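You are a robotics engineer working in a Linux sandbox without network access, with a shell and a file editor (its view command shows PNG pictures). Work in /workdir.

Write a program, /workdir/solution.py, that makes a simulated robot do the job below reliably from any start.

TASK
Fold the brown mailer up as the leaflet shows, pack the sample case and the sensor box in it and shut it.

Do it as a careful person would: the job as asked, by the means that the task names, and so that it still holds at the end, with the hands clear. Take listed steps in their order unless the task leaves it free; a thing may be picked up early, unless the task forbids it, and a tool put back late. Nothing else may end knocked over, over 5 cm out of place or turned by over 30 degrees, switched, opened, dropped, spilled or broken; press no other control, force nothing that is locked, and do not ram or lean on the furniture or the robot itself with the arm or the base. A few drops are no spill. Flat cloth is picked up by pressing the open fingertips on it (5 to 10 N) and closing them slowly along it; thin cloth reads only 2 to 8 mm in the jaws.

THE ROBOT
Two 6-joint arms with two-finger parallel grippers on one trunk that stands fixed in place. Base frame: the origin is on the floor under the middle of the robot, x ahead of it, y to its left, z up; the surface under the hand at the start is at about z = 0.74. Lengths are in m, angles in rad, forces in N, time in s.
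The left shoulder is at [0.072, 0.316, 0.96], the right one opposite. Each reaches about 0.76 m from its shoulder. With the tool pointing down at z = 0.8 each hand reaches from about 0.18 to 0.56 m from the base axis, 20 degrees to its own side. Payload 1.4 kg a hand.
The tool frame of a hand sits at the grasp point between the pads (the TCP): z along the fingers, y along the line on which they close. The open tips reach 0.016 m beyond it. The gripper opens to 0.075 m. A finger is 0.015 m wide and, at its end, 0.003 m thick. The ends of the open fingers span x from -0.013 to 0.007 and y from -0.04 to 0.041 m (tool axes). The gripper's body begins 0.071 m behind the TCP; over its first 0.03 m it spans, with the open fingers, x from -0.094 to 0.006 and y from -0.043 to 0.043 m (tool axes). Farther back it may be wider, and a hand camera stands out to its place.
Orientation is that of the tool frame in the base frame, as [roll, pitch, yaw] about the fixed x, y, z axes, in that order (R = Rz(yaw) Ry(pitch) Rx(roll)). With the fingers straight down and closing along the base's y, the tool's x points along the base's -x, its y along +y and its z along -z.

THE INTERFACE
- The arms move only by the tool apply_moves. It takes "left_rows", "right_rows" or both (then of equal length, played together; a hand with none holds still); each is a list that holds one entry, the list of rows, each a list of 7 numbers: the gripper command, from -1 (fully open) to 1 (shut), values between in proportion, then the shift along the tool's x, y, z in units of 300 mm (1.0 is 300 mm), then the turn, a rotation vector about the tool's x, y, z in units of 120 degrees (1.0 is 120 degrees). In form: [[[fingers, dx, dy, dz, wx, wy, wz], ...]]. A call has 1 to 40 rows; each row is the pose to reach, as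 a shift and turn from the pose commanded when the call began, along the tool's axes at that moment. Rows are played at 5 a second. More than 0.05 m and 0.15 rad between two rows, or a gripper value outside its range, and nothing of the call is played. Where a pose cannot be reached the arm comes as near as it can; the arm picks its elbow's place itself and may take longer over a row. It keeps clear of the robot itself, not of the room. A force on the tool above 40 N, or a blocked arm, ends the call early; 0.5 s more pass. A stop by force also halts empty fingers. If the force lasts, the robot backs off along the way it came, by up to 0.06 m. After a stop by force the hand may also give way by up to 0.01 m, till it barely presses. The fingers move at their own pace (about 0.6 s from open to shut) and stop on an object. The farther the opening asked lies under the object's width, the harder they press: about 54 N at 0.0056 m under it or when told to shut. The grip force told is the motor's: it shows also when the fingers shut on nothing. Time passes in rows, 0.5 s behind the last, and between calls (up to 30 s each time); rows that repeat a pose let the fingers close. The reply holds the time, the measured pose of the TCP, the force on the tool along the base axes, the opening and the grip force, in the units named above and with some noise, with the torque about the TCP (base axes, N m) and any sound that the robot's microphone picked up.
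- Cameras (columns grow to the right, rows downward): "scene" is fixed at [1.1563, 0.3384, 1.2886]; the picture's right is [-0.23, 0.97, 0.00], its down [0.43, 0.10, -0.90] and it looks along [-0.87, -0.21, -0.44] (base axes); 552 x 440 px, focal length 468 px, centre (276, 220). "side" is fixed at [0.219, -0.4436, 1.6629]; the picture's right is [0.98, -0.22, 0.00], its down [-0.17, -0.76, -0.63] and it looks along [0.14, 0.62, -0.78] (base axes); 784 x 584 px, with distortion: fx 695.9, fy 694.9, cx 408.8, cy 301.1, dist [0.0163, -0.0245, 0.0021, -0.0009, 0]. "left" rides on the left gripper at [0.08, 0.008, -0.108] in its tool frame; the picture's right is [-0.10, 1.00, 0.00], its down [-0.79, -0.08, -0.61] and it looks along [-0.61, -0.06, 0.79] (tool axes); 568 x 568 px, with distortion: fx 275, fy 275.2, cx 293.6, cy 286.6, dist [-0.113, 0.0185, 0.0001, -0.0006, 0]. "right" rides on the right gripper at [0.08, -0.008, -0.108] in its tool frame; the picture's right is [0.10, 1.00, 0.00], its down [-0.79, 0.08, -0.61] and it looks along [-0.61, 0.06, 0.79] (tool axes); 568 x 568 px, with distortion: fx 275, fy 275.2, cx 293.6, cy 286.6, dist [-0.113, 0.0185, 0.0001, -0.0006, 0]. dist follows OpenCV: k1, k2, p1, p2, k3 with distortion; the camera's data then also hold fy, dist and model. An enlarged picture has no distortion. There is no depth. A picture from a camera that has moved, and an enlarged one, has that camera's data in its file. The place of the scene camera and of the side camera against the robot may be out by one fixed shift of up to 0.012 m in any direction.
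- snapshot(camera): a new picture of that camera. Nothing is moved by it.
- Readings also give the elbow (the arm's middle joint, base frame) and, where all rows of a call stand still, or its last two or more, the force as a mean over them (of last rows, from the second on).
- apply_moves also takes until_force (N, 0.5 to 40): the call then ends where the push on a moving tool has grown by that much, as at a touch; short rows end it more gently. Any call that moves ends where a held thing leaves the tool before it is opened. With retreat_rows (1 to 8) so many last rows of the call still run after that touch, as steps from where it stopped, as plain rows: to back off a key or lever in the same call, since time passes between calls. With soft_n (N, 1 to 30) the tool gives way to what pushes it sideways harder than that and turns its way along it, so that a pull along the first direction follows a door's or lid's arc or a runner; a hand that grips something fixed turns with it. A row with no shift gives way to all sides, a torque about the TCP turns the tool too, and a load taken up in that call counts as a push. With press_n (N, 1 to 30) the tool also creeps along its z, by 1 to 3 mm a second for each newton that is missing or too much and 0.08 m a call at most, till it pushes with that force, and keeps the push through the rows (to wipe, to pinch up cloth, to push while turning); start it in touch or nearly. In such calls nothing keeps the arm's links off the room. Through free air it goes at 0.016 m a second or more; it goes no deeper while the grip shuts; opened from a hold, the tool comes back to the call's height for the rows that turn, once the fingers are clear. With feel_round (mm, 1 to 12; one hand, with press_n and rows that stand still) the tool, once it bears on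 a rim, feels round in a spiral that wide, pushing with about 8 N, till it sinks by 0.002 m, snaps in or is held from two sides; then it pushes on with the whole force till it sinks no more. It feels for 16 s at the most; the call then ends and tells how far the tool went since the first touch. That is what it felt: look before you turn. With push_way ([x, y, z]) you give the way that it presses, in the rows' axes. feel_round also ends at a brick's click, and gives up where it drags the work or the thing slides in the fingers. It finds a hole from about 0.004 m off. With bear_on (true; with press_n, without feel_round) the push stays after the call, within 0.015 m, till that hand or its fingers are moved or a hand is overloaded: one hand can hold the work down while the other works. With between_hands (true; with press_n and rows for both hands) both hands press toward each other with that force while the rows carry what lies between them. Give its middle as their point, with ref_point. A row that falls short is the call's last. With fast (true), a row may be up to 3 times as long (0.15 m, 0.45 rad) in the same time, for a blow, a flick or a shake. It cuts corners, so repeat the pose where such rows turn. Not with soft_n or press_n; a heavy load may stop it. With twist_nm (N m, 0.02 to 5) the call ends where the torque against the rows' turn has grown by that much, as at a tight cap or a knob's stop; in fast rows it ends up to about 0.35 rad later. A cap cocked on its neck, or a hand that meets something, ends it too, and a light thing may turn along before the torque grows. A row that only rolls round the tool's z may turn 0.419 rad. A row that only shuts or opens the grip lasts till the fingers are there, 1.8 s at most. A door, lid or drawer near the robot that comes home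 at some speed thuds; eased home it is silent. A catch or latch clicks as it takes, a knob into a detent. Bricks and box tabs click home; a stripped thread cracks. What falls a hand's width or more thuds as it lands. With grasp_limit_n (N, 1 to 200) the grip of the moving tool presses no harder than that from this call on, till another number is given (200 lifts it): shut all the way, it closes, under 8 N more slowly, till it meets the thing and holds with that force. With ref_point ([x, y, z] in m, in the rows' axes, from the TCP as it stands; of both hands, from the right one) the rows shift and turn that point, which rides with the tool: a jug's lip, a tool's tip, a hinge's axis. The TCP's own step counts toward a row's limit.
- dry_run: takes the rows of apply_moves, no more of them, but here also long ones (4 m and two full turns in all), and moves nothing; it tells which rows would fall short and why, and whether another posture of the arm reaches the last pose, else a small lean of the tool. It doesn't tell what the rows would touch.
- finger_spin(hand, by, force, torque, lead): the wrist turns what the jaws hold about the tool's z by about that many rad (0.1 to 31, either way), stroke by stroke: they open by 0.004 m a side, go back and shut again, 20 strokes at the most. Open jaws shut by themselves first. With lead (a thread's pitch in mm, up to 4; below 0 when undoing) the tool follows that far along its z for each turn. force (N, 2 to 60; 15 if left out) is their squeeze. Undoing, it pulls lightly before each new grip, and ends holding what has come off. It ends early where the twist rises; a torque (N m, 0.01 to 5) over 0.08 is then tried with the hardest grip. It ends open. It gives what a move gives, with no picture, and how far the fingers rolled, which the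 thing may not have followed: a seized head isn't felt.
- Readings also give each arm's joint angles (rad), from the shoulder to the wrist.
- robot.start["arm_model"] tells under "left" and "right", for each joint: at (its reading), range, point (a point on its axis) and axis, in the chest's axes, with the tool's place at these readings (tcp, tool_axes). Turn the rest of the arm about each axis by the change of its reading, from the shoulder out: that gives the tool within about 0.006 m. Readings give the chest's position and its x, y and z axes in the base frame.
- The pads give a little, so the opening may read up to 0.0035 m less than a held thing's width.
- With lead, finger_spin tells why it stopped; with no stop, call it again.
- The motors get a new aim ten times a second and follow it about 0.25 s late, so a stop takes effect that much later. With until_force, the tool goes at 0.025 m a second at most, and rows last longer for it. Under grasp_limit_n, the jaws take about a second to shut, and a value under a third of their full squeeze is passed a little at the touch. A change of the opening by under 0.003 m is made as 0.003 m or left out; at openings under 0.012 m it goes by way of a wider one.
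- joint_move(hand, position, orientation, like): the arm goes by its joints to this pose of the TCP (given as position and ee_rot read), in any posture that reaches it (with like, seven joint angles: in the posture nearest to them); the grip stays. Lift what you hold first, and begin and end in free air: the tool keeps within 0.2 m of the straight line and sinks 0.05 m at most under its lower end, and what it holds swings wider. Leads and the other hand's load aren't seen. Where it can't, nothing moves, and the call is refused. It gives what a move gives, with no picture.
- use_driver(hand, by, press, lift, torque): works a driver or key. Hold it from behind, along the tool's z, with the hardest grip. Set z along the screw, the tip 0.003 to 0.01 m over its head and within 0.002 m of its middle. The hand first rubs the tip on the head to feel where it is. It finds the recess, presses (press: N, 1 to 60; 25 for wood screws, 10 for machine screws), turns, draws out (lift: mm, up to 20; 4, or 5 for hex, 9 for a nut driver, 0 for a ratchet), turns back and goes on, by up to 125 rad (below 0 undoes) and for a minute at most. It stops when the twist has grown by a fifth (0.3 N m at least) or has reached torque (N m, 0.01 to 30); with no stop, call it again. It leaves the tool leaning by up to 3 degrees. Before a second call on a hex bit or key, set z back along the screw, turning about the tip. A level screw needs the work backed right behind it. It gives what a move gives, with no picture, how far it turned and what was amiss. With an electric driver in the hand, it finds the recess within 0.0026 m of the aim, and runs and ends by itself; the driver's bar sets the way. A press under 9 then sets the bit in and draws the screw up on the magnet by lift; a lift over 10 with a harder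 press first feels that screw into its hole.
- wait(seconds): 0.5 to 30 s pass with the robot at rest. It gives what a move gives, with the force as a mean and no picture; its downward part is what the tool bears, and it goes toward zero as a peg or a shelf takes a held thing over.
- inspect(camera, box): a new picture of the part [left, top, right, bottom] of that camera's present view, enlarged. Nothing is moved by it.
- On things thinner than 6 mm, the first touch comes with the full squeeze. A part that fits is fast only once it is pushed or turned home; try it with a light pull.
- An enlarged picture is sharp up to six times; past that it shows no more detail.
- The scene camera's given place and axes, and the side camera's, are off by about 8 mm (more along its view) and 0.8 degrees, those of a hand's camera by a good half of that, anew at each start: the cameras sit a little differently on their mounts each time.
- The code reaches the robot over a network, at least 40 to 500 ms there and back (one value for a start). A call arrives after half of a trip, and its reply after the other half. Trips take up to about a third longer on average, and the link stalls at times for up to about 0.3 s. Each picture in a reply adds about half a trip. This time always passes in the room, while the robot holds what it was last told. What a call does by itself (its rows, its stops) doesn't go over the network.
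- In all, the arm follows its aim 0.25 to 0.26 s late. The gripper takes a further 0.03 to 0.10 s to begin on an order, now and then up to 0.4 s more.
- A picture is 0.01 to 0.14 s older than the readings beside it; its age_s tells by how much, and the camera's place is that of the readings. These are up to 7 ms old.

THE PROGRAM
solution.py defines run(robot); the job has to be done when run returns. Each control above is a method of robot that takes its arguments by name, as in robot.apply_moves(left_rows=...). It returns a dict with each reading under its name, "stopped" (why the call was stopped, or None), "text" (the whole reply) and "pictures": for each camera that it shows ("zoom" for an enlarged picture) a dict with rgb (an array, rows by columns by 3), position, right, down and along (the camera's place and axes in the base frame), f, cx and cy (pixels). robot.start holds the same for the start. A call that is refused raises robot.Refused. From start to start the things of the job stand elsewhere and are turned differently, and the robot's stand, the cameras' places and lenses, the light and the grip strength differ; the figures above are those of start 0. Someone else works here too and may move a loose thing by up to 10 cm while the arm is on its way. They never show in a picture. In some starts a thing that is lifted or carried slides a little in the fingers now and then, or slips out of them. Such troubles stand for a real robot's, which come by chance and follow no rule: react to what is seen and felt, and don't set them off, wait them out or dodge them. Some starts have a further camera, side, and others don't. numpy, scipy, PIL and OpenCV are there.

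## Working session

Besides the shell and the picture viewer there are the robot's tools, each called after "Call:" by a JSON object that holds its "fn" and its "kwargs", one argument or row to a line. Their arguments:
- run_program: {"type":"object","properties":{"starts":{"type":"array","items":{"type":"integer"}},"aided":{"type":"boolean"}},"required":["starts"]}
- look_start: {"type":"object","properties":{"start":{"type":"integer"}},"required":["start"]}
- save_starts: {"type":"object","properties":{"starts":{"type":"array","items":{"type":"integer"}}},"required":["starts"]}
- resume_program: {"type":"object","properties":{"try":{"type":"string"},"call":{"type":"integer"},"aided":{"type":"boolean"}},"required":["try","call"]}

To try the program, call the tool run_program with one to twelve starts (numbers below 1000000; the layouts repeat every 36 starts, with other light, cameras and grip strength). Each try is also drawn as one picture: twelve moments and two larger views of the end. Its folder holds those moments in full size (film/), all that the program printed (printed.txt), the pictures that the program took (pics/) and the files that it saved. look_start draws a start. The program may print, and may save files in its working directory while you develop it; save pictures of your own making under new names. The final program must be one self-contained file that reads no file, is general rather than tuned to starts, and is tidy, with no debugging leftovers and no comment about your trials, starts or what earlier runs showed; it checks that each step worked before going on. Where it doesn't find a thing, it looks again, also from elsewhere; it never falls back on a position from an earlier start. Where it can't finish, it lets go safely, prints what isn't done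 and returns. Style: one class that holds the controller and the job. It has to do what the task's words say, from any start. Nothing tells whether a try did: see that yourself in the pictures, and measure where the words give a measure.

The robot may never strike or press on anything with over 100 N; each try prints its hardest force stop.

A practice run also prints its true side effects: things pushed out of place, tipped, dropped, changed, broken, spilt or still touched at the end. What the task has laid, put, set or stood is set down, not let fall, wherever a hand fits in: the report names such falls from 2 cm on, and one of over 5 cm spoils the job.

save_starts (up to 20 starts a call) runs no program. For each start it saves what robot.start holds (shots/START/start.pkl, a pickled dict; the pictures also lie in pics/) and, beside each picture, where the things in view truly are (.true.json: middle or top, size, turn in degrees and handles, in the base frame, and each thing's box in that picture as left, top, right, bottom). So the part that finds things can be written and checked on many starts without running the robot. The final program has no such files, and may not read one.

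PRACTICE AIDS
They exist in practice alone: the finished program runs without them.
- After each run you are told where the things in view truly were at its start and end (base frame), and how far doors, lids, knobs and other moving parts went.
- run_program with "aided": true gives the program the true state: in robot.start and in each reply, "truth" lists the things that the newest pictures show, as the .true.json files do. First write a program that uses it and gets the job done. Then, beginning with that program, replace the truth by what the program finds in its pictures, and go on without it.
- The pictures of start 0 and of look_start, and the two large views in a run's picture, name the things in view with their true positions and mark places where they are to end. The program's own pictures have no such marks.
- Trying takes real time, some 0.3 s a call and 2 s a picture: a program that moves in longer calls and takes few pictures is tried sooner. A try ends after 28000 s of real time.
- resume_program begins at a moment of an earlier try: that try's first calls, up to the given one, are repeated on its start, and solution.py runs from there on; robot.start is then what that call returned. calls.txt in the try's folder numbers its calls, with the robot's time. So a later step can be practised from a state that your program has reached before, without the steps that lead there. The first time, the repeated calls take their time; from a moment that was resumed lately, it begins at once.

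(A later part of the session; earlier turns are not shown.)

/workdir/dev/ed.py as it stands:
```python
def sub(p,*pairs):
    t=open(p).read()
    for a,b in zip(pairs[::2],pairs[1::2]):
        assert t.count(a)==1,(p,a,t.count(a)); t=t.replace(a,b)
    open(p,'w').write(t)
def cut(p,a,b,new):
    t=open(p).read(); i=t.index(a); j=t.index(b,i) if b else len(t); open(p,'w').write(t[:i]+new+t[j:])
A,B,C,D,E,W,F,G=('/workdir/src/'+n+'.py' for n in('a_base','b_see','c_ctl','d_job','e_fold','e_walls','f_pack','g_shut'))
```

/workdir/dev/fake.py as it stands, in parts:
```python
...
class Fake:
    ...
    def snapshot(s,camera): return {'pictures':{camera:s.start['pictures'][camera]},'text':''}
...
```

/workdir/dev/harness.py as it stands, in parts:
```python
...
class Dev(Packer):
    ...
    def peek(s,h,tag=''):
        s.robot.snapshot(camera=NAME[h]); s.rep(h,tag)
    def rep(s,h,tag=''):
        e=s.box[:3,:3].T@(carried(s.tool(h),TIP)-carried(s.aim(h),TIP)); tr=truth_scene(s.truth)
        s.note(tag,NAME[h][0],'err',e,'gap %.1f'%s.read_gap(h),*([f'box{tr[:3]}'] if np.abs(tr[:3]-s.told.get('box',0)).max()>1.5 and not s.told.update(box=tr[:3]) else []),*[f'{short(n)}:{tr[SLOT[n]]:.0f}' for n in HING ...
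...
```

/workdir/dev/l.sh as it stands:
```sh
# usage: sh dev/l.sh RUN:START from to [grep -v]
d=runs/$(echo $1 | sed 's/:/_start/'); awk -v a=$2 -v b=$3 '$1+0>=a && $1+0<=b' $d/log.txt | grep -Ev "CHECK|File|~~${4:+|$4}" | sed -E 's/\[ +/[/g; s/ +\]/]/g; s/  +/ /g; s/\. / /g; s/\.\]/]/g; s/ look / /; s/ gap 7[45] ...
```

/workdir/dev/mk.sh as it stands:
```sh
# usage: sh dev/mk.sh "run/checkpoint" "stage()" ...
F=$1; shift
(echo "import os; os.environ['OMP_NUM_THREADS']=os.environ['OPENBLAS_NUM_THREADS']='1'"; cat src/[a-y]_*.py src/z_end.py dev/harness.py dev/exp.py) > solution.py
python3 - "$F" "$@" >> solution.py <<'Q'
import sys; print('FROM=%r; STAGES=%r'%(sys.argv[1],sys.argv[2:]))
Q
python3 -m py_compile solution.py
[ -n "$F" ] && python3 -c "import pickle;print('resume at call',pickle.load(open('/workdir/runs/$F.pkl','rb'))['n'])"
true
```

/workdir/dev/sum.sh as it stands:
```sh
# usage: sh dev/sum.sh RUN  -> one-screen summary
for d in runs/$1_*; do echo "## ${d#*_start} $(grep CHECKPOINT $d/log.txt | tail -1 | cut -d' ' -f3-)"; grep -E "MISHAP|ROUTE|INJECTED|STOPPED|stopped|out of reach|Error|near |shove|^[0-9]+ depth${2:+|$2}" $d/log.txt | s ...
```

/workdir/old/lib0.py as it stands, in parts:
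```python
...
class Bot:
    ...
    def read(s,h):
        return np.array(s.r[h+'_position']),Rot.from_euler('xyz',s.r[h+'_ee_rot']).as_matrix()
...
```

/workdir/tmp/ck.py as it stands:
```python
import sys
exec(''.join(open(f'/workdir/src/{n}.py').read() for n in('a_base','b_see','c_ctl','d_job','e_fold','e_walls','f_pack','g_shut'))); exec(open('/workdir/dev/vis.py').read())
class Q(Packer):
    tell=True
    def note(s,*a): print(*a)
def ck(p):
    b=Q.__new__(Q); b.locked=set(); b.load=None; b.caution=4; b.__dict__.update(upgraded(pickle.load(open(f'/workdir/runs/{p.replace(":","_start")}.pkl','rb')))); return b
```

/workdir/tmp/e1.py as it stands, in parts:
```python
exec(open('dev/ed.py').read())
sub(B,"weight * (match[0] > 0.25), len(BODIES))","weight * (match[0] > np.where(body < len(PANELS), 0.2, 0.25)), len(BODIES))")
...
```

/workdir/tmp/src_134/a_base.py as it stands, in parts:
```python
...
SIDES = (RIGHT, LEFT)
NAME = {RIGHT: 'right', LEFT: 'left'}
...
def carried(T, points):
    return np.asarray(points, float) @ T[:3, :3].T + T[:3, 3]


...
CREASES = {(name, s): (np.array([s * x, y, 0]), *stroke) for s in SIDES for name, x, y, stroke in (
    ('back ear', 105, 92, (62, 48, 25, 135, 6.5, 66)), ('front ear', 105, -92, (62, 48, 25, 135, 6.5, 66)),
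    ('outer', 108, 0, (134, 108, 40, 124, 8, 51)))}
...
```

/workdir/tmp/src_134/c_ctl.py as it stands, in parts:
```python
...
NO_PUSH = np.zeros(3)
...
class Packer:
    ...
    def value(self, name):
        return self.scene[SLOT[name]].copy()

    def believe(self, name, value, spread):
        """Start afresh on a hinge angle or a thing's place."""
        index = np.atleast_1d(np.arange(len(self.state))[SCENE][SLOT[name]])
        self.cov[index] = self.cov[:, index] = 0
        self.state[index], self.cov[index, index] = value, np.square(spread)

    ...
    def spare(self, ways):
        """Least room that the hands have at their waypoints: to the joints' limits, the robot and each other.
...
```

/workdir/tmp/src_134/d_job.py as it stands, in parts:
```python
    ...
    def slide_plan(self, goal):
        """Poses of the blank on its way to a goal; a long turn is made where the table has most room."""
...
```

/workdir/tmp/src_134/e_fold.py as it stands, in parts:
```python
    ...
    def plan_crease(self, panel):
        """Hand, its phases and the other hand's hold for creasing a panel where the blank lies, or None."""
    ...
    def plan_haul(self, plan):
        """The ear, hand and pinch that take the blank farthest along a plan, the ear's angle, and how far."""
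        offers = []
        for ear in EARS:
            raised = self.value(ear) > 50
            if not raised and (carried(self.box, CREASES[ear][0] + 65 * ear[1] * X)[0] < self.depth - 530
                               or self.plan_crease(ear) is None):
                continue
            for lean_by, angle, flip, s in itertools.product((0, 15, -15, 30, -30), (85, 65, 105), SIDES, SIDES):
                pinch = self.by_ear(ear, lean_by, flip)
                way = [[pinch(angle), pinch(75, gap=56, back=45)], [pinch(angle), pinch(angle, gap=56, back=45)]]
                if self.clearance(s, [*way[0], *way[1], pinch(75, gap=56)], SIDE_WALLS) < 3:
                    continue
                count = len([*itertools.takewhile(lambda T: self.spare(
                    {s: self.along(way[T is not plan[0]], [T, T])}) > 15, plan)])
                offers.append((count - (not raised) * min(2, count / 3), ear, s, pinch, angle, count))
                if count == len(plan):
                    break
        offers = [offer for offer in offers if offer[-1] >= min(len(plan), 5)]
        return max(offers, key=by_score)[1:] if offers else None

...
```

```bash
cd /workdir; H=7 sh dev/sum.sh 134 "EASED|ANEW" | grep -v depth; sh dev/l.sh 134:178 25 215 "VIA|ease|lift|bend|set |swept|TIGHT|choose" | grep -E "==|haul|shove|MISHAP|pried" | cut -c1-130 | head -50
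```

```text
## 141 work t 877.7 real 1073 cpu 66
## 142 work t 1194.8 real 1513 cpu 206
46 shove [371.7 142.6 -177. ]
51 shoved l err [3.5 -12.1 2.8] gap 0.0 box[365. 47. -163.]
72 > right hand out of reach, approached as far as the arm can: row 7 (row 7: the arm would meet the robots body; short by 0.008 m and 0.017
75 MISHAP the back ear is out of reach [crease_blank, place_blank, f, crease]
80 ANEW right [5.8 0.9 9.3]
274 > left hand out of reach, approached as far as the arm can: row 3 (row 3: the arm would meet the other arm; short by 0.004 m and 0.017 r
## 145 work t 1022.5 real 1261 cpu 69
## 147 work t 1016.9 real 1270 cpu 89
314 sample case near [457.7 463.4 41.2] 0.94
## 148 work t 1005.8 real 1170 cpu 46
291 sample case near [348.4 446.8 -58.7] 0.94
## 152 work t 1017.0 real 1254 cpu 78
193 ANEW right [2.6 4.2 18.2]
## 167 work t 992.3 real 1204 cpu 74
48 shove [358.6 313.2 154.1]
53 shoved l err [4.7 2.1 -1.4] gap 0.0 box[321. 245. 171.]
## 168 work t 1026.8 real 1257 cpu 66
## 169 work t 864.3 real 1094 cpu 83
## 171 work t 1008.8 real 1250 cpu 78
## 176 work t 862.2 real 1084 cpu 47
## 178 work t 1178.9 real 1581 cpu 311
46 shove [370.9 142.3 -176.7]
51 shoved l err [3.3 -10.2 2.1] gap 0.0 box[366. 46. -163.]
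72 > right hand out of reach, approached as far as the arm can: row 7 (row 7: the arm would meet the robots body; short by 0.009 m and 0.017
75 MISHAP the back ear is out of reach [crease_blank, place_blank, f, crease]
80 ANEW right [4.9 2.1 9.6]
109 > right hand out of reach, approached as far as the arm can: row 6 (row 6: the arm would meet the robots body; short by 0.003 m and 0.0 
35 == clear_away
46 shove [370.9 142.3 -176.7]
51 shoved l err [3.3 -10.2 2.1] gap 0.0 box[366 46 -163]
58 haul ('back ear', 1) 1 85 13 13
71 pried r err [4.4 3.1 -2.7] rbe:43
100 haul ('back ear', 1) 1 85 13 13
137 haul ('front ear', -1) -1 85 10 13
150 pried l err [-3 -1.5 1.7] rbe:18 rr:-0 lfe:47
163 hauled l err [-0.7 -4.7 -1.4] gap 2.1 box[363 20 -109] rr:0 ri:0 lfe:85
167 haul ('front ear', -1) -1 85 4 4
174 hauled l err [-0.3 -2 -1.7] gap 2.1 box[380 0 -91] rr:0 ri:0 lfe:85
197 pried r err [2.2 -2.9 0.7] rfe:48 rr:0
```

```bash
cd /workdir && W=210 sh dev/l.sh 134:178 56 137 "VIA|ease|lift|bend" | awk '$1<78 || $1>98' | head -42; W=200 sh dev/l.sh 134:142 270 278 VIA
```

```text
57 r 0.97 d[-3.6 -3.6 -0.1] box[366.1 43.7 -162.6] e[-0.9 0.7 0.4] sampl[401.8 393.5 -153.6](0.7)e[-0.2 -3.5 1.4]
58 l 0.97 d[1.3 0.7 0.2] box[366.8 44.3 -162.7] e[-0.2 1.3 0.3] sampl[400.3 394.2 -155](0.7)e[-1.7 -2.8 -0]
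58 haul ('back ear', 1) 1 85 13 13
58 choose 7.94
58 choose 7.94
61 l 0.89 d[-1.1 -0.6 -0.7] box[366.3 43.8 -162.7] e[-0.7 0.8 0.3]
66 r 0.93 d[-1.2 -0.7 -0.5] box[365.2 43.1 -162.6] e[-1.8 0.1 0.4]
71 pried r err [4.4 3.1 -2.7] rbe:43
71 TIGHT ['right'] {'body': 4}
72 > right hand out of reach, approached as far as the arm can: row 7 (row 7: the arm would meet the robot's body; short by 0.009 m and 0.017 rad)
72 set r err [9.4 0.8 16.5] rbe:18
73 swept r err [13.4 3 9.6] rbe:18
75 r 0.97 d[2.1 -0.4 -0.3] box[366.1 43 -162.5] e[-1.9 -0 0.5] rbe=19(1.0)
100 l 0.95 d[-0.5 1 0.1] box[366.6 45.1 -162.2] e[-1.4 1.1 0.8] rr=-3(-) ri=-3(0.8)
100 r 0.96 d[-0.6 -0.8 0.1] box[366.5 44.4 -162.2] e[-1.5 0.4 0.8] rbe=15!18(-)
100 r 0.95 d[-0.1 -0.3 0.4] box[366.8 44.5 -162.3] e[-1.2 0.5 0.7]
100 haul ('back ear', 1) 1 85 13 13
100 choose 6.15
100 choose 6.15
103 l 0.91 d[-0.5 -0.6 -0.2] box[366.6 44.2 -162.3] e[-1.4 0.2 0.7] rbe=19(0.9) rr=-3!-0(-)
108 r 0.94 d[-0.7 -0.6 -0] box[366.4 43.2 -162.4] e[-1.6 -0.8 0.6]
108 TIGHT ['right'] {'body': 7}
109 > right hand out of reach, approached as far as the arm can: row 6 (row 6: the arm would meet the robot's body; short by 0.003 m and 0.0 rad)
109 set r err [13.1 2.3 11.6] rr:-0 ri:-0
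110 swept r err [16.7 3.4 4.5] rr:-0
112 r 0.97 d[0.9 0 -0.1] box[367.2 43.3 -162.5] e[-0.8 0.3 0.5]
117 ANEW right [12 3 9.2]
137 l 0.97 d[-0.7 1.1 0.1] box[367.3 45.1 -162.3] e[-0.7 1.1 0.7]
137 r 0.94 d[-0.5 -1 0.1] box[367.3 44.2 -162.4] e[-0.7 0.2 0.6] rbe=15!18(-)
137 r 0.96 d[0.3 0 0.1] box[367.6 44.3 -162.4] e[-0.4 0.3 0.6] rbe=15!18(-)
137 haul ('front ear', -1) -1 85 10 13
271 hauled r err [0.2 -0.7 8.3] gap 2.4 box[372 -10 -89] front:92 rfe:88 ro:47 lfe:88 lo:48
273 l 0.86 d[-10.3 -0 -0] box[370.5 -10.2 -89.5] e[-1.5 -0.2 -0.5] front=91(0.9) rfe=84!88(-) ro=54!47(-) lfe=88(-) lo=48(0.9)
273 TIGHT ['left'] {'arms': 0}
274 > left hand out of reach, approached as far as the arm can: row 3 (row 3: the arm would meet the other arm; short by 0.004 m and 0.017 rad)
274 TIGHT ['left'] {'arms': 8}
275 over l err [-3 -4.1 -2.5] gap 68.0 rfe:88 ro:47 lo:34
```

```bash
cd /workdir && python3 - <<'Q'
exec(open('dev/ed.py').read())
sub(E,"""            raised = self.value(ear) > 50
            if not raised and (carried(self.box, CREASES[ear][0] + 65 * ear[1] * X)[0] < self.depth - 530
                               or self.plan_crease(ear) is None):
                continue
""","""            raised, cramped = self.value(ear) > 50, False
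            if not raised:
                on_table = carried(self.box, CREASES[ear][0] + 65 * ear[1] * X)[0] > self.depth - 530
                s, phases, _ = on_table and self.plan_crease(ear) or (None, None, None)
                if not phases:
                    continue
                cramped = self.spare({s: phases['sweep']}) < 14
""","""                offers.append((count - (not raised) * min(2, count / 3), ear, s, pinch, angle, count))
""","""                offers.append((count / (1 + 3 * cramped) - (not raised) * min(2, count / 3), ear, s, pinch, angle, count))
""")
Q
grep -h "MISHAP" runs/*/log.txt | sed -E "s/^[0-9]+ MISHAP //; s/\[.*//; s/row [0-9]+/row/; s/\(the readings.*//" | sort | uniq -c | sort -rn | head -30; grep -l "slipped" runs/*/log.txt runs/*/printed.txt; ls runs | wc -l; du -sh runs; df -h . | tail -1
```

```text
     26 the mailer is not where it was 
     18 the fingers missed the card 
     14 the outer does not stay up 
     14 cannot find the mailer 
     12 a hand met something: stopped in row (left hand): the arm was blocked (hand on something outside); the commanded pose is now the measured one 
     11 a hand met something: stopped in row (right hand): the arm was blocked; the commanded pose is now the measured one 
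      7 the front wall is out of reach 
      7 the back ear does not stay up 
      6 the sample case is out of reach 
      6 the lid is not shut 
      6 a hand met something: stopped in row (right hand): the arm was blocked (hand on something outside); the commanded pose is now the measured one 
      5 a hand met something: stopped in row (right hand): the force on the tool passed its limit at 40 N 
      4 the left side wall has been pressed flat 
      4 the fingertips did not show 
      4 the back wall does not stay up 
      4 the back ear is out of reach 
      4 a hand met something: stopped in row (left hand): the force on the tool passed its limit at 40 N 
      4 -1.0026666666666664 is not a number from -1 to 1 
      2 the sensor box slipped out 
      2 the sample case does not come to lie in its place 
      2 the front ear does not stay up 
      2 the flap slipped off the finger 
      2 cannot grasp the sensor box 
      2 a hand met something: stopped in row (right hand): the force on the tool passed its limit at 48 N 
      1 the sample case slipped out 
      1 the right side wall has been pressed flat 
      1 the back wall is out of reach 
      1 cannot grasp the sample case 
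      1 a hand met something: stopped in row (right hand): the force on the tool passed its limit at 47 N 
      1 a hand met something: stopped in row (right hand): the arm was blocked (arm near the robot's body); the commanded pose is now the measured one 
runs/098_start35/log.txt
runs/113_start66/log.txt
runs/120_start53/log.txt
runs/098_start35/printed.txt
runs/113_start66/printed.txt
runs/120_start53/printed.txt
249
11G	runs
/dev/vda        252G   12G   70G  15% /
```

```bash
cd /workdir && for r in 098_start35 113_start66 120_start53; do echo "## $r"; cat runs/$r/printed.txt | cut -c1-150; grep -B7 -A3 "MISHAP.*slipped" runs/$r/log.txt | grep -v CHECK | sed -E 's/\[ +/[/g; s/  +/ /g' | cut -c1-150; grep -h "heard: .*thud" runs/$r/log.txt; done; grep -c "thud" runs/1[123]*/log.txt | grep -v ":0"; grep -h "left the tool" runs/13*/log.txt | cut -c1-120 | sed -E 's/^[0-9]+//; s/row [0-9]+//' | sort | uniq -c
```

```text
## 098_start35
Trying again to fold the mailer up: the back wall does not stay up.
Trying again to fold the mailer up: the back wall does not stay up.
Trying again to shut the lid: the flap slipped off the finger.
Trying again to shut the lid: the flap slipped off the finger.
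Trying again to shut the lid: the mailer is not where it was.
Stopped: the fingers missed the card. Still to do: shut the lid.
462 look r 0.61 d[-0.6 -2. 0.2] box[407.5 6.5 -89.1] e[-0.5 0.5 -0.1] lid=38(0.7) flap=57!46(0.4) rw=84!87(0.2)
462 == tuck
467 backed l err [-1.9 -0.9 -1.1] gap 0.0 flap:46 rw:87
468 look r 0.66 d[-0.1 1.2 0.1] box[405.7 6.9 -88.7] e[-0.3 0.9 -0.7] flap=55!46(0.5) rw=84!87(0.2)
476 bent r err [3. -1.2 -2.5] gap 51.4 lid:54 flap:126 rw:88
477 look r 0.90 d[0. 0.7 -0. ] box[405.1 6.9 -88.7] e[-0.9 0.9 -0.7] lid=63!54(0.8) flap=81!126(0.9) rw=84!88(-)
477 MISHAP the flap slipped off the finger ['shut', 'f', 'tuck']
501 look r 0.79 d[0. -0.1 0.2] box[403.5 3.8 -86.9] e[0.5 -3.2 -0.9] lid=40(0.8) flap=71(0.6) rw=88(0.8)
501 look l 0.80 d[0.1 1.1 0.1] box[402.8 3.8 -86.8] e[-0.2 -3.2 -0.8] lw=87(0.7)
501 look r 0.73 d[-0.1 -0.4 0.1] box[403.2 3.8 -86.9] e[0.2 -3.2 -0.9]
501 == tuck
505 backed l err [-1.6 -0.3 -1.2] gap 0.0 box[402. 7. -86.]
506 look r 0.88 d[-0.5 0.4 0.1] box[402.8 3.3 -86.9] e[0.8 -3.7 -0.9]
514 bent r err [0.7 8.6 0.1] gap 51.8 lid:44 flap:134
515 look r 0.76 d[-0. 1.3 0.2] box[401.8 3.3 -86.9] e[-0.2 -3.7 -0.9] lid=44(0.7) flap=97!134(0.8)
515 MISHAP the flap slipped off the finger ['shut', 'f', 'tuck']
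539 look r 0.88 d[-0.6 -0.8 -0.1] box[389. -5.2 -84.6] e[-1. -3.2 -0.6] lid=24(-) flap=78(0.9) rw=55(0.8) lw=56(-)
539 look l 0.81 d[0.8 1.1 -0.2] box[388.1 -4.6 -84.6] e[-1.9 -2.6 -0.6]
## 113_start66
Trying again to clear the things out of the way: the sample case slipped out.
Trying again to fold the mailer up: the fingers missed the card.
Stopped: cannot find the mailer. Still to do: fold the mailer up, pack the things, shut the lid.
34 == clear_away
36 look l 0.98 d[0.5 -0.6 2.5] box[405.7 122.8 -83.4] e[5.7 5.8 0.6] sampl[618.5 417.1 15. ](0.8)e[4.5 8.1 0. ]
38 grasp l err [-2.4 -1.7 3. ] gap 55.8 box[400. 117. -84.]
38 park [440. 465. 0.]
40 > stopped in row 11 (left hand): the held thing left the tool; the commanded pose is now the measured one
62 sample case [518.7 425.6 6.8] 0.67
62 MISHAP the sample case slipped out ['f', 'clear_away', 'park', 'carry']
82 look r 0.93 d[0.7 5.8 0.6] box[394.6 114.6 -84. ] e[-5.4 -2.4 -0. ] sampl[517.3 424.4 8.3](0.8)e[-8.7 -4.6 0.3] senso[598.4 -156.9 -111.4](1.0)e[-7
82 look l 0.97 d[7.2 -11.2 -0.1] box[397.5 117.7 -84. ] e[-2.5 0.7 -0. ] sampl[519.9 424.2 8.2](0.7)e[-6.1 -4.8 0.2] senso[601. -154.3 -111.5](1.0)e[-
## 120_start53
Trying again to clear the things out of the way: the sensor box slipped out.
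Trying again to fold the mailer up: the front wall is out of reach.
Trying again to pack the things: the sensor box slipped out.
The mailer is folded, packed and shut.
34 == clear_away
36 look r 0.88 d[5.4 -5.7 1.6] box[390.6 47.2 -78.8] e[2.6 2.2 0.2] senso[612.9 -164.4 -128.7](0.9)e[0.9 5.6 0.3]
38 grasp r err [1.6 -0. 2.1] gap 44.5 box[388. 45. -79.]
39 park [460. -390. 240.]
40 > stopped in row 7 (right hand): the held thing left the tool; the commanded pose is now the measured one
62 sensor box [585.8 -191.2 -123.7] 1.18
62 MISHAP the sensor box slipped out ['f', 'clear_away', 'park', 'carry']
82 look l 0.96 d[1.1 -0.3 0. ] box[392.1 45.3 -78.9] e[4.1 0.3 0.1] lw=-4!0(0.9) sampl[535.6 442.7 136. ](0.6)e[4.6 1.7 1. ] senso[583.3 -190. -125.6]
82 look r 0.93 d[0.7 1.5 -0.4] box[391.3 45.7 -79. ] e[3.3 0.7 -0. ] lw=-1(1.0) senso[581.7 -190. -125.6](0.9)e[1.7 2. 0.4]
--
375 look l 0.72 d[1.2 1.7 0.3] box[383.8 -9.2 -92.7] e[2.8 1.8 0.3] sampl[384.9 -13.5 -92.6](0.8)e[0.9 0.5 0.4]
377 nudged l err [0.2 4.5 3.6] gap 0.0
380 look l 0.82 d[0.5 0.2 0.3] box[383. -8.6 -92.8] e[2. 2.4 0.2] sampl[361.7 -13. -92.1](0.8)e[1.7 1. -0.1]
380 sample case [-55. -49.7] [65.7 7.7]
383 look r 0.76 d[-0. 0.3 0.2] box[382.9 -8.7 -92.8] e[1.9 2.3 0.2]
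385 grasp r err [1.9 0.2 0.7] gap 48.3
407 sensor box [455.7 -385.3 -121.2] 1.15
407 MISHAP the sensor box slipped out ['f', 'pack', 'stow', 'lay', 'lift', 'carry']
427 look r 0.90 d[0.4 -1.7 0.1] box[382.6 -9.3 -92.6] e[1.6 1.7 0.4] flap=0(1.0) senso[456.2 -382.3 -120.3](1.0)e[1.2 5.7 -0.3]
427 look l 0.84 d[-0.4 -0.6 0.1] box[382.7 -9.6 -92.8] e[1.7 1.4 0.2]
runs/113_start44/log.txt:1
```

```bash
cd /workdir && python3 - <<'Q'
exec(open('dev/ed.py').read())
sub('/workdir/dev/harness.py',"s.robot.snapshot(camera=NAME[h]); s.rep(h,tag)","FROM and s.robot.snapshot(camera=NAME[h]); s.rep(h,tag)")
Q
cat > tmp/bu3.py <<'Q'
exec(open('/workdir/tmp/ck.py').read())
import glob,time
for run in ('134_start178','134_start142'):
    b=ck(glob.glob(f'/workdir/runs/{run}/mishap75.pkl')[0][14:-4]); b.caution=4; b.tell=False; b.believe(('back ear',1),0,1); b.push={s:NO_PUSH for s in SIDES}
    t=time.time(); o=b.plan_haul(b.slide_plan(np.array([b.flat_x,0,-90]))); print(o[0],o[1],o[3:],time.time()-t)
Q
python3 tmp/bu3.py; sh dev/mk.sh "" "work()"
```

```text
('front ear', -1) -1 (85, 10) 28.790364980697632
('front ear', -1) -1 (85, 10) 28.87152862548828
```

Call:
{"fn": "run_program", "kwargs": {
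  "starts": [144,146,149,150,151,153,154,155,156,157,158,214],
  "aided": true
}}

```text
start 144: the program ran to its end; ended at 932 s after 390 calls; force stops 0; side effects: none; picture: runs/135_start144/film.png
truly, at the start (base frame, m): brown mailer middle [0.276, 0.125, 0.741], turned -59.0 degrees; sample case middle [0.415, 0.515, 0.749], turned 140.0 degrees; brown mailer inside top [0.279, 0.127, 0.743], turned -59.0 degrees; sensor box middle [0.397, -0.258, 0.75], turned -43.0 degrees; brown mailer left inner wall middle [0.166, 0.307, 0.741], turned to 0.0 degrees (shut 90.0, open 0.0); brown mailer left wall top middle [0.184, 0.276, 0.741], turned to 0.0 degrees (shut 90.0, open 0.0); brown mailer left back ear middle [0.29, 0.291, 0.741], turned to 0.0 degrees (shut 90.0, open 0.0); brown mailer left lid wing middle [0.383, 0.331, 0.741], turned to 0.0 degrees (shut 90.0, open 0.0); brown mailer right inner wall middle [0.385, -0.057, 0.741], turned to 0.0 degrees (shut 90.0, open 0.0); brown mailer left outer wall middle [0.203, 0.246, 0.741], turned to 0.0 degrees (shut 90.0, open 0.0); brown mailer right front ear middle [0.262, -0.041, 0.741], turned to -0.0 degrees (shut 90.0, open 0.0); brown mailer right wall top middle [0.367, -0.027, 0.741], turned to 0.0 degrees (shut 90.0, open 0.0); brown mailer right outer wall middle [0.349, 0.004, 0.741], turned to 0.0 degrees (shut 90.0, open 0.0); brown mailer left front ear middle [0.122, 0.19, 0.741], turned to -0.0 degrees (shut 90.0, open 0.0)
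truly, at the end (base frame, m): brown mailer middle [0.396, -0.009, 0.741], turned -87.0 degrees; sample case middle [0.379, -0.017, 0.752], turned 95.0 degrees; brown mailer inside top [0.4, -0.008, 0.743], turned -87.0 degrees; brown mailer right wall top middle [0.401, -0.114, 0.806], turned to 93.2 degrees (shut 90.0, open 0.0); brown mailer left wall top middle [0.391, 0.096, 0.806], turned to 93.0 degrees (shut 90.0, open 0.0); brown mailer right outer wall middle [0.401, -0.117, 0.774], turned to 89.6 degrees (shut 90.0, open 0.0); brown mailer right front ear middle [0.364, -0.115, 0.773], turned to 89.6 degrees (shut 90.0, open 0.0); brown mailer right lid wing middle [0.4, -0.106, 0.78], turned to 89.1 degrees (shut 90.0, open 0.0); brown mailer right inner wall middle [0.401, -0.11, 0.774], turned to 86.2 degrees (shut 90.0, open 0.0); brown mailer left outer wall middle [0.391, 0.1, 0.774], turned to 89.6 degrees (shut 90.0, open 0.0); brown mailer right back ear middle [0.437, -0.112, 0.772], turned to 89.6 degrees (shut 90.0, open 0.0); brown mailer left lid wing middle [0.391, 0.089, 0.78], turned to 89.1 degrees (shut 90.0, open 0.0); brown mailer left inner wall middle [0.391, 0.093, 0.774], turned to 86.4 degrees (shut 90.0, open 0.0); brown mailer left back ear middle [0.427, 0.098, 0.772], turned to 89.6 degrees (shut 90.0, open 0.0); brown mailer lid middle [0.396, -0.009, 0.804], turned to 90.9 degrees (shut 90.0, open 0.0); brown mailer front wall middle [0.329, -0.012, 0.774], turned to 89.2 degrees (shut 90.0, open 0.0)
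truly, parts that move: brown mailer left inner wall turns from 90 (shut) to 0 (open) degrees: 0 at the start, 0 to 108.6 on the way, 86.4 at the end; brown mailer left wall top turns from 90 (shut) to 0 (open) degrees: 0 at the start, 0 to 99.5 on the way, 93 at the end; brown mailer left back ear turns from 90 (shut) to 0 (open) degrees: 0 at the start, 0 to 130 on the way, 89.6 at the end; brown mailer left lid wing turns from 90 (shut) to 0 (open) degrees: 0 at the start, 0 to 93 on the way, 89.1 at the end; brown mailer right inner wall turns from 90 (shut) to 0 (open) degrees: 0 at the start, 0 to 108.5 on the way, 86.2 at the end; brown mailer left outer wall turns from 90 (shut) to 0 (open) degrees: 0 at the start, 0 to 109.4 on the way, 89.6 at the end; brown mailer right front ear turns from 90 (shut) to 0 (open) degrees: -0 at the start, -0 to 133.2 on the way, 89.6 at the end; brown mailer right wall top turns from 90 (shut) to 0 (open) degrees: 0 at the start, 0 to 99.2 on the way, 93.2 at the end
The mailer is folded, packed and shut.

start 146: the program ran to its end; ended at 1011 s after 404 calls; force stops 0; side effects: none; picture: runs/135_start146/film.png
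truly, at the start (base frame, m): brown mailer middle [0.328, 0.041, 0.741], turned -80.0 degrees; sample case middle [0.576, 0.309, 0.749], turned 44.0 degrees; brown mailer inside top [0.332, 0.042, 0.743], turned -80.0 degrees; sensor box middle [0.513, -0.152, 0.75], turned -106.0 degrees; brown mailer left inner wall middle [0.29, 0.25, 0.741], turned to 0.0 degrees (shut 90.0, open 0.0); brown mailer right inner wall middle [0.366, -0.168, 0.741], turned to 0.0 degrees (shut 90.0, open 0.0); brown mailer left wall top middle [0.296, 0.215, 0.741], turned to 0.0 degrees (shut 90.0, open 0.0); brown mailer right wall top middle [0.36, -0.133, 0.741], turned to 0.0 degrees (shut 90.0, open 0.0); brown mailer right front ear middle [0.256, -0.109, 0.741], turned to -0.0 degrees (shut 90.0, open 0.0); brown mailer left outer wall middle [0.302, 0.18, 0.741], turned to 0.0 degrees (shut 90.0, open 0.0); brown mailer right outer wall middle [0.353, -0.098, 0.741], turned to 0.0 degrees (shut 90.0, open 0.0); brown mailer left back ear middle [0.4, 0.191, 0.741], turned to 0.0 degrees (shut 90.0, open 0.0)
truly, at the end (base frame, m): brown mailer middle [0.407, -0.006, 0.741], turned -86.0 degrees; sample case middle [0.389, -0.012, 0.752], turned -81.0 degrees; brown mailer inside top [0.411, -0.006, 0.743], turned -86.0 degrees; sensor box middle [0.444, -0.014, 0.753], turned -83.0 degrees; brown mailer right wall top middle [0.414, -0.111, 0.806], turned to 93.7 degrees (shut 90.0, open 0.0); brown mailer left wall top middle [0.4, 0.099, 0.806], turned to 93.0 degrees (shut 90.0, open 0.0); brown mailer right outer wall middle [0.414, -0.114, 0.774], turned to 89.6 degrees (shut 90.0, open 0.0); brown mailer right lid wing middle [0.413, -0.103, 0.78], turned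 to 89.1 degrees (shut 90.0, open 0.0); brown mailer right inner wall middle [0.414, -0.107, 0.774], turned to 85.7 degrees (shut 90.0, open 0.0); brown mailer left outer wall middle [0.4, 0.102, 0.774], turned to 89.6 degrees (shut 90.0, open 0.0); brown mailer left lid wing middle [0.4, 0.091, 0.78], turned to 89.1 degrees (shut 90.0, open 0.0); brown mailer left front ear middle [0.363, 0.097, 0.773], turned to 89.6 degrees (shut 90.0, open 0.0); brown mailer left inner wall middle [0.4, 0.095, 0.774], turned to 86.4 degrees (shut 90.0, open 0.0); brown mailer right back ear middle [0.45, -0.109, 0.772], turned to 89.6 degrees (shut 90.0, open 0.0); brown mailer left back ear middle [0.436, 0.101, 0.772], turned to 89.6 degrees (shut 90.0, open 0.0); brown mailer lid middle [0.407, -0.006, 0.804], turned to 90.9 degrees (shut 90.0, open 0.0)
truly, parts that move: brown mailer left inner wall turns from 90 (shut) to 0 (open) degrees: 0 at the start, 0 to 110.8 on the way, 86.4 at the end; brown mailer right inner wall turns from 90 (shut) to 0 (open) degrees: 0 at the start, 0 to 103.9 on the way, 85.7 at the end; brown mailer left wall top turns from 90 (shut) to 0 (open) degrees: 0 at the start, 0 to 99.7 on the way, 93 at the end; brown mailer right wall top turns from 90 (shut) to 0 (open) degrees: 0 at the start, 0 to 98.8 on the way, 93.7 at the end; brown mailer right front ear turns from 90 (shut) to 0 (open) degrees: -0 at the start, -0 to 132.2 on the way, 89.6 at the end; brown mailer left outer wall turns from 90 (shut) to 0 (open) degrees: 0 at the start, 0 to 108.7 on the way, 89.6 at the end; brown mailer right outer wall turns from 90 (shut) to 0 (open) degrees: 0 at the start, 0 to 108.8 on the way, 89.6 at the end; brown mailer left back ear turns from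 90 (shut) to 0 (open) degrees: 0 at the start, 0 to 128.2 on the way, 89.6 at the end
The mailer is folded, packed and shut.

start 149: the program ran to its end; ended at 1005 s after 396 calls; force stops 0; side effects: none; picture: runs/135_start149/film.png
truly, at the start (base frame, m): brown mailer middle [0.41, 0.002, 0.741], turned -56.0 degrees; sample case middle [0.559, 0.329, 0.749], turned 37.0 degrees; brown mailer inside top [0.413, 0.004, 0.743], turned -56.0 degrees; sensor box middle [0.484, -0.3, 0.75], turned 126.0 degrees; brown mailer right front ear middle [0.405, -0.165, 0.741], turned to -0.0 degrees (shut 90.0, open 0.0); brown mailer left inner wall middle [0.291, 0.177, 0.741], turned to 0.0 degrees (shut 90.0, open 0.0); brown mailer left lid wing middle [0.505, 0.213, 0.741], turned to 0.0 degrees (shut 90.0, open 0.0); brown mailer left back ear middle [0.415, 0.168, 0.741], turned to 0.0 degrees (shut 90.0, open 0.0); brown mailer left wall top middle [0.31, 0.148, 0.741], turned to 0.0 degrees (shut 90.0, open 0.0); brown mailer right inner wall middle [0.53, -0.174, 0.741], turned to 0.0 degrees (shut 90.0, open 0.0)
truly, at the end (base frame, m): brown mailer middle [0.399, -0.007, 0.741], turned -87.0 degrees; sample case middle [0.384, -0.015, 0.752], turned -86.0 degrees; brown mailer inside top [0.403, -0.007, 0.743], turned -87.0 degrees; sensor box middle [0.437, -0.013, 0.753], turned -86.0 degrees; brown mailer right wall top middle [0.405, -0.112, 0.806], turned to 93.0 degrees (shut 90.0, open 0.0); brown mailer left wall top middle [0.394, 0.098, 0.806], turned to 93.0 degrees (shut 90.0, open 0.0); brown mailer right outer wall middle [0.405, -0.116, 0.774], turned to 89.6 degrees (shut 90.0, open 0.0); brown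 mailer right front ear middle [0.368, -0.114, 0.773], turned to 89.6 degrees (shut 90.0, open 0.0); brown mailer right lid wing middle [0.404, -0.105, 0.78], turned to 89.1 degrees (shut 90.0, open 0.0); brown mailer right inner wall middle [0.404, -0.108, 0.774], turned to 86.4 degrees (shut 90.0, open 0.0); brown mailer left outer wall middle [0.394, 0.101, 0.774], turned to 89.6 degrees (shut 90.0, open 0.0); brown mailer left lid wing middle [0.395, 0.09, 0.78], turned to 89.1 degrees (shut 90.0, open 0.0); brown mailer left front ear middle [0.357, 0.096, 0.773], turned to 89.6 degrees (shut 90.0, open 0.0); brown mailer right back ear middle [0.44, -0.11, 0.772], turned to 89.6 degrees (shut 90.0, open 0.0); brown mailer left inner wall middle [0.395, 0.094, 0.774], turned to 86.4 degrees (shut 90.0, open 0.0); brown mailer left back ear middle [0.43, 0.1, 0.772], turned to 89.6 degrees (shut 90.0, open 0.0)
truly, parts that move: brown mailer right front ear turns from 90 (shut) to 0 (open) degrees: -0 at the start, -0 to 131.6 on the way, 89.6 at the end; brown mailer left inner wall turns from 90 (shut) to 0 (open) degrees: 0 at the start, 0 to 110.1 on the way, 86.4 at the end; brown mailer left lid wing turns from 90 (shut) to 0 (open) degrees: 0 at the start, -0.6 to 93.9 on the way, 89.1 at the end; brown mailer left back ear turns from 90 (shut) to 0 (open) degrees: 0 at the start, 0 to 130.2 on the way, 89.6 at the end; brown mailer left wall top turns from 90 (shut) to 0 (open) degrees: 0 at the start, 0 to 99.2 on the way, 93 at the end; brown mailer right inner wall turns from 90 (shut) to 0 (open) degrees: 0 at the start, 0 to 110.5 on the way, 86.4 at the end; brown mailer right wall top turns from 90 (shut) to 0 (open) degrees: 0 at the start, 0 to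 99 on the way, 93 at the end; brown mailer right outer wall turns from 90 (shut) to 0 (open) degrees: 0 at the start, 0 to 110.3 on the way, 89.6 at the end
The mailer is folded, packed and shut.

start 150: the program ran to its end; ended at 1016 s after 411 calls; force stops 0; side effects: none; picture: runs/135_start150/film.png
truly, at the start (base frame, m): brown mailer middle [0.406, 0.152, 0.741], turned -128.0 degrees; sample case middle [0.584, 0.426, 0.749], turned -78.0 degrees; brown mailer inside top [0.409, 0.149, 0.743], turned -128.0 degrees; sensor box middle [0.314, -0.233, 0.75], turned 64.0 degrees; brown mailer right inner wall middle [0.275, -0.015, 0.741], turned to 0.0 degrees (shut 90.0, open 0.0); brown mailer right wall top middle [0.297, 0.013, 0.741], turned to 0.0 degrees (shut 90.0, open 0.0); brown mailer right outer wall middle [0.319, 0.041, 0.741], turned to 0.0 degrees (shut 90.0, open 0.0); brown mailer right front ear middle [0.246, 0.106, 0.741], turned to -0.0 degrees (shut 90.0, open 0.0); brown mailer right back ear middle [0.4, -0.015, 0.741], turned to 0.0 degrees (shut 90.0, open 0.0); brown mailer right lid wing middle [0.487, -0.066, 0.741], turned to 0.0 degrees (shut 90.0, open 0.0); brown mailer front wall middle [0.328, 0.213, 0.741], turned to 0.0 degrees (shut 90.0, open 0.0); brown mailer back wall middle [0.484, 0.091, 0.741], turned to -0.0 degrees (shut 90.0, open 0.0); brown mailer lid middle [0.561, 0.03, 0.741], turned to -0.0 degrees (shut 90.0, open 0.0); brown mailer left front ear middle [0.413, 0.318, 0.741], turned to -0.0 degrees (shut 90.0, open 0.0); brown mailer left outer wall middle [0.493, 0.263, 0.741], turned to 0.0 degrees (shut 90.0, open 0.0); brown mailer left back ear middle [0.566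, 0.197, 0.741], turned to 0.0 degrees (shut 90.0, open 0.0)
truly, at the end (base frame, m): brown mailer middle [0.4, -0.005, 0.741], turned -88.0 degrees; sample case middle [0.386, -0.004, 0.752], turned 93.0 degrees; brown mailer inside top [0.404, -0.005, 0.743], turned -88.0 degrees; sensor box middle [0.438, -0.005, 0.753], turned 93.0 degrees; brown mailer right wall top middle [0.405, -0.11, 0.806], turned to 93.1 degrees (shut 90.0, open 0.0); brown mailer left wall top middle [0.396, 0.1, 0.806], turned to 92.9 degrees (shut 90.0, open 0.0); brown mailer right outer wall middle [0.405, -0.114, 0.774], turned to 89.6 degrees (shut 90.0, open 0.0); brown mailer right front ear middle [0.368, -0.112, 0.773], turned to 89.6 degrees (shut 90.0, open 0.0); brown mailer right lid wing middle [0.404, -0.103, 0.78], turned to 89.1 degrees (shut 90.0, open 0.0); brown mailer right inner wall middle [0.405, -0.107, 0.774], turned to 86.3 degrees (shut 90.0, open 0.0); brown mailer left outer wall middle [0.396, 0.103, 0.774], turned to 89.6 degrees (shut 90.0, open 0.0); brown mailer right back ear middle [0.441, -0.109, 0.772], turned to 89.6 degrees (shut 90.0, open 0.0); brown mailer left lid wing middle [0.396, 0.092, 0.78], turned to 89.1 degrees (shut 90.0, open 0.0); brown mailer left front ear middle [0.359, 0.098, 0.773], turned to 89.6 degrees (shut 90.0, open 0.0); brown mailer left inner wall middle [0.396, 0.096, 0.774], turned to 86.4 degrees (shut 90.0, open 0.0); brown mailer left back ear middle [0.432, 0.101, 0.772], turned to 89.6 degrees (shut 90.0, open 0.0)
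truly, parts that move: brown mailer right inner wall turns from 90 (shut) to 0 (open) degrees: 0 at the start, 0 to 110.7 on the way, 86.3 at the end; brown mailer right wall top turns from 90 (shut) to 0 (open) degrees: 0 at the start, 0 to 99.1 on the way, 93.1 at the end; brown mailer right outer wall turns from 90 (shut) to 0 (open) degrees: 0 at the start, 0 to 109.9 on the way, 89.6 at the end; brown mailer right front ear turns from 90 (shut) to 0 (open) degrees: -0 at the start, -0 to 132.8 on the way, 89.6 at the end; brown mailer right back ear turns from 90 (shut) to 0 (open) degrees: 0 at the start, 0 to 131.3 on the way, 89.6 at the end; brown mailer right lid wing turns from 90 (shut) to 0 (open) degrees: 0 at the start, 0 to 92.8 on the way, 89.1 at the end; brown mailer front wall turns from 90 (shut) to 0 (open) degrees: 0 at the start, -0.3 to 92 on the way, 89.2 at the end; brown mailer back wall turns from 90 (shut) to 0 (open) degrees: -0 at the start, -0.3 to 92 on the way, 91.2 at the end
The mailer is folded, packed and shut.

start 151: the program ran to its end; ended at 901 s after 412 calls; force stops 0; side effects: none; picture: runs/135_start151/film.png
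truly, at the start (base frame, m): brown mailer middle [0.412, 0.124, 0.741], turned -63.0 degrees; sample case middle [0.442, 0.403, 0.749], turned -66.0 degrees; brown mailer inside top [0.416, 0.126, 0.743], turned -63.0 degrees; sensor box middle [0.548, -0.183, 0.75], turned -56.0 degrees; brown mailer left inner wall middle [0.317, 0.314, 0.741], turned to 0.0 degrees (shut 90.0, open 0.0); brown mailer left wall top middle [0.333, 0.283, 0.741], turned to 0.0 degrees (shut 90.0, open 0.0); brown mailer left outer wall middle [0.349, 0.251, 0.741], turned to 0.0 degrees (shut 90.0, open 0.0); brown mailer left back ear middle [0.439, 0.289, 0.741], turned to 0.0 degrees (shut 90.0, open 0.0); brown mailer left lid wing middle [0.535, 0.322, 0.741], turned to 0.0 degrees (shut 90.0, open 0.0); brown mailer left front ear middle [0.265, 0.201, 0.741], turned to -0.0 degrees (shut 90.0, open 0.0)
truly, at the end (base frame, m): brown mailer middle [0.401, -0.005, 0.741], turned -87.0 degrees; sample case middle [0.384, -0.003, 0.752], turned 92.0 degrees; brown mailer inside top [0.405, -0.005, 0.743], turned -87.0 degrees; sensor box middle [0.438, -0.007, 0.753], turned -87.0 degrees; brown mailer right wall top middle [0.406, -0.11, 0.806], turned to 93.4 degrees (shut 90.0, open 0.0); brown mailer left wall top middle [0.396, 0.1, 0.806], turned to 93.1 degrees (shut 90.0, open 0.0); brown mailer right outer wall middle [0.406, -0.114, 0.774], turned to 89.6 degrees (shut 90.0, open 0.0); brown mailer right front ear middle [0.369, -0.112, 0.773], turned to 89.6 degrees (shut 90.0, open 0.0); brown mailer right lid wing middle [0.405, -0.103, 0.78], turned to 89.1 degrees (shut 90.0, open 0.0); brown mailer right inner wall middle [0.405, -0.106, 0.774], turned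 to 86.0 degrees (shut 90.0, open 0.0); brown mailer left outer wall middle [0.396, 0.103, 0.774], turned to 89.6 degrees (shut 90.0, open 0.0); brown mailer right back ear middle [0.441, -0.109, 0.772], turned to 89.6 degrees (shut 90.0, open 0.0); brown mailer left lid wing middle [0.396, 0.092, 0.78], turned to 89.1 degrees (shut 90.0, open 0.0); brown mailer left front ear middle [0.359, 0.098, 0.773], turned to 89.6 degrees (shut 90.0, open 0.0); brown mailer left inner wall middle [0.396, 0.096, 0.774], turned to 86.3 degrees (shut 90.0, open 0.0); brown mailer left back ear middle [0.432, 0.101, 0.772], turned to 89.6 degrees (shut 90.0, open 0.0)
truly, parts that move: brown mailer left inner wall turns from 90 (shut) to 0 (open) degrees: 0 at the start, 0 to 106.5 on the way, 86.3 at the end; brown mailer left wall top turns from 90 (shut) to 0 (open) degrees: 0 at the start, 0 to 99.1 on the way, 93.1 at the end; brown mailer left outer wall turns from 90 (shut) to 0 (open) degrees: 0 at the start, 0 to 108.6 on the way, 89.6 at the end; brown mailer left back ear turns from 90 (shut) to 0 (open) degrees: 0 at the start, 0 to 127.5 on the way, 89.6 at the end; brown mailer left lid wing turns from 90 (shut) to 0 (open) degrees: 0 at the start, 0 to 93.4 on the way, 89.1 at the end; brown mailer left front ear turns from 90 (shut) to 0 (open) degrees: -0 at the start, -0 to 130.5 on the way, 89.6 at the end; brown mailer right front ear turns from 90 (shut) to 0 (open) degrees: -0 at the start, -0 to 128.3 on the way, 89.6 at the end; brown mailer right inner wall turns from 90 (shut) to 0 (open) degrees: 0 at the start, 0 to 104.1 on the way, 86 at the end
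The mailer is folded, packed and shut.

start 153: the program ran to its end; ended at 1182 s after 445 calls; force stops 0; side effects: none; picture: runs/135_start153/film.png
truly, at the start (base frame, m): brown mailer middle [0.429, 0.132, 0.741], turned -94.0 degrees; sample case middle [0.541, 0.487, 0.749], turned -173.0 degrees; brown mailer inside top [0.433, 0.132, 0.743], turned -94.0 degrees; sensor box middle [0.63, -0.148, 0.75], turned -137.0 degrees; brown mailer left front ear middle [0.341, 0.274, 0.741], turned to -0.0 degrees (shut 90.0, open 0.0); brown mailer front wall middle [0.331, 0.139, 0.741], turned to 0.0 degrees (shut 90.0, open 0.0); brown mailer left outer wall middle [0.439, 0.273, 0.741], turned to 0.0 degrees (shut 90.0, open 0.0); brown mailer left wall top middle [0.442, 0.309, 0.741], turned to 0.0 degrees (shut 90.0, open 0.0); brown mailer left inner wall middle [0.444, 0.344, 0.741], turned to 0.0 degrees (shut 90.0, open 0.0); brown mailer left back ear middle [0.536, 0.26, 0.741], turned to 0.0 degrees (shut 90.0, open 0.0); brown mailer right front ear middle [0.322, 0.005, 0.741], turned to -0.0 degrees (shut 90.0, open 0.0); brown mailer back wall middle [0.528, 0.125, 0.741], turned to -0.0 degrees (shut 90.0, open 0.0); brown mailer right outer wall middle [0.419, -0.008, 0.741], turned to 0.0 degrees (shut 90.0, open 0.0); brown mailer right wall top middle [0.417, -0.044, 0.741], turned to 0.0 degrees (shut 90.0, open 0.0); brown mailer right back ear middle [0.517, -0.009, 0.741], turned to 0.0 degrees (shut 90.0, open 0.0); brown mailer left lid wing middle [0.635, 0.239, 0.741], turned to 0.0 degrees (shut 90.0, open 0.0)
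truly, at the end (base frame, m): brown mailer middle [0.4, -0.005, 0.741], turned -88.0 degrees; sample case middle [0.385, -0.017, 0.752], turned 93.0 degrees; brown mailer inside top [0.404, -0.005, 0.743], turned -88.0 degrees; sensor box middle [0.437, -0.01, 0.753], turned -87.0 degrees; brown mailer right wall top middle [0.403, -0.11, 0.806], turned to 93.2 degrees (shut 90.0, open 0.0); brown mailer left wall top middle [0.396, 0.1, 0.806], turned to 93.0 degrees (shut 90.0, open 0.0); brown mailer right outer wall middle [0.403, -0.114, 0.774], turned to 89.6 degrees (shut 90.0, open 0.0); brown mailer right front ear middle [0.366, -0.111, 0.773], turned to 89.6 degrees (shut 90.0, open 0.0); brown mailer right lid wing middle [0.402, -0.102, 0.78], turned to 89.1 degrees (shut 90.0, open 0.0); brown mailer right inner wall middle [0.403, -0.106, 0.774], turned to 86.2 degrees (shut 90.0, open 0.0); brown mailer left outer wall middle [0.396, 0.103, 0.774], turned to 89.6 degrees (shut 90.0, open 0.0); brown mailer left front ear middle [0.36, 0.099, 0.773], turned to 89.6 degrees (shut 90.0, open 0.0); brown mailer left lid wing middle [0.396, 0.092, 0.78], turned to 89.1 degrees (shut 90.0, open 0.0); brown mailer right back ear middle [0.439, -0.109, 0.772], turned to 89.6 degrees (shut 90.0, open 0.0); brown mailer left inner wall middle [0.397, 0.096, 0.774], turned to 86.4 degrees (shut 90.0, open 0.0); brown mailer left back ear middle [0.432, 0.101, 0.772], turned to 89.6 degrees (shut 90.0, open 0.0)
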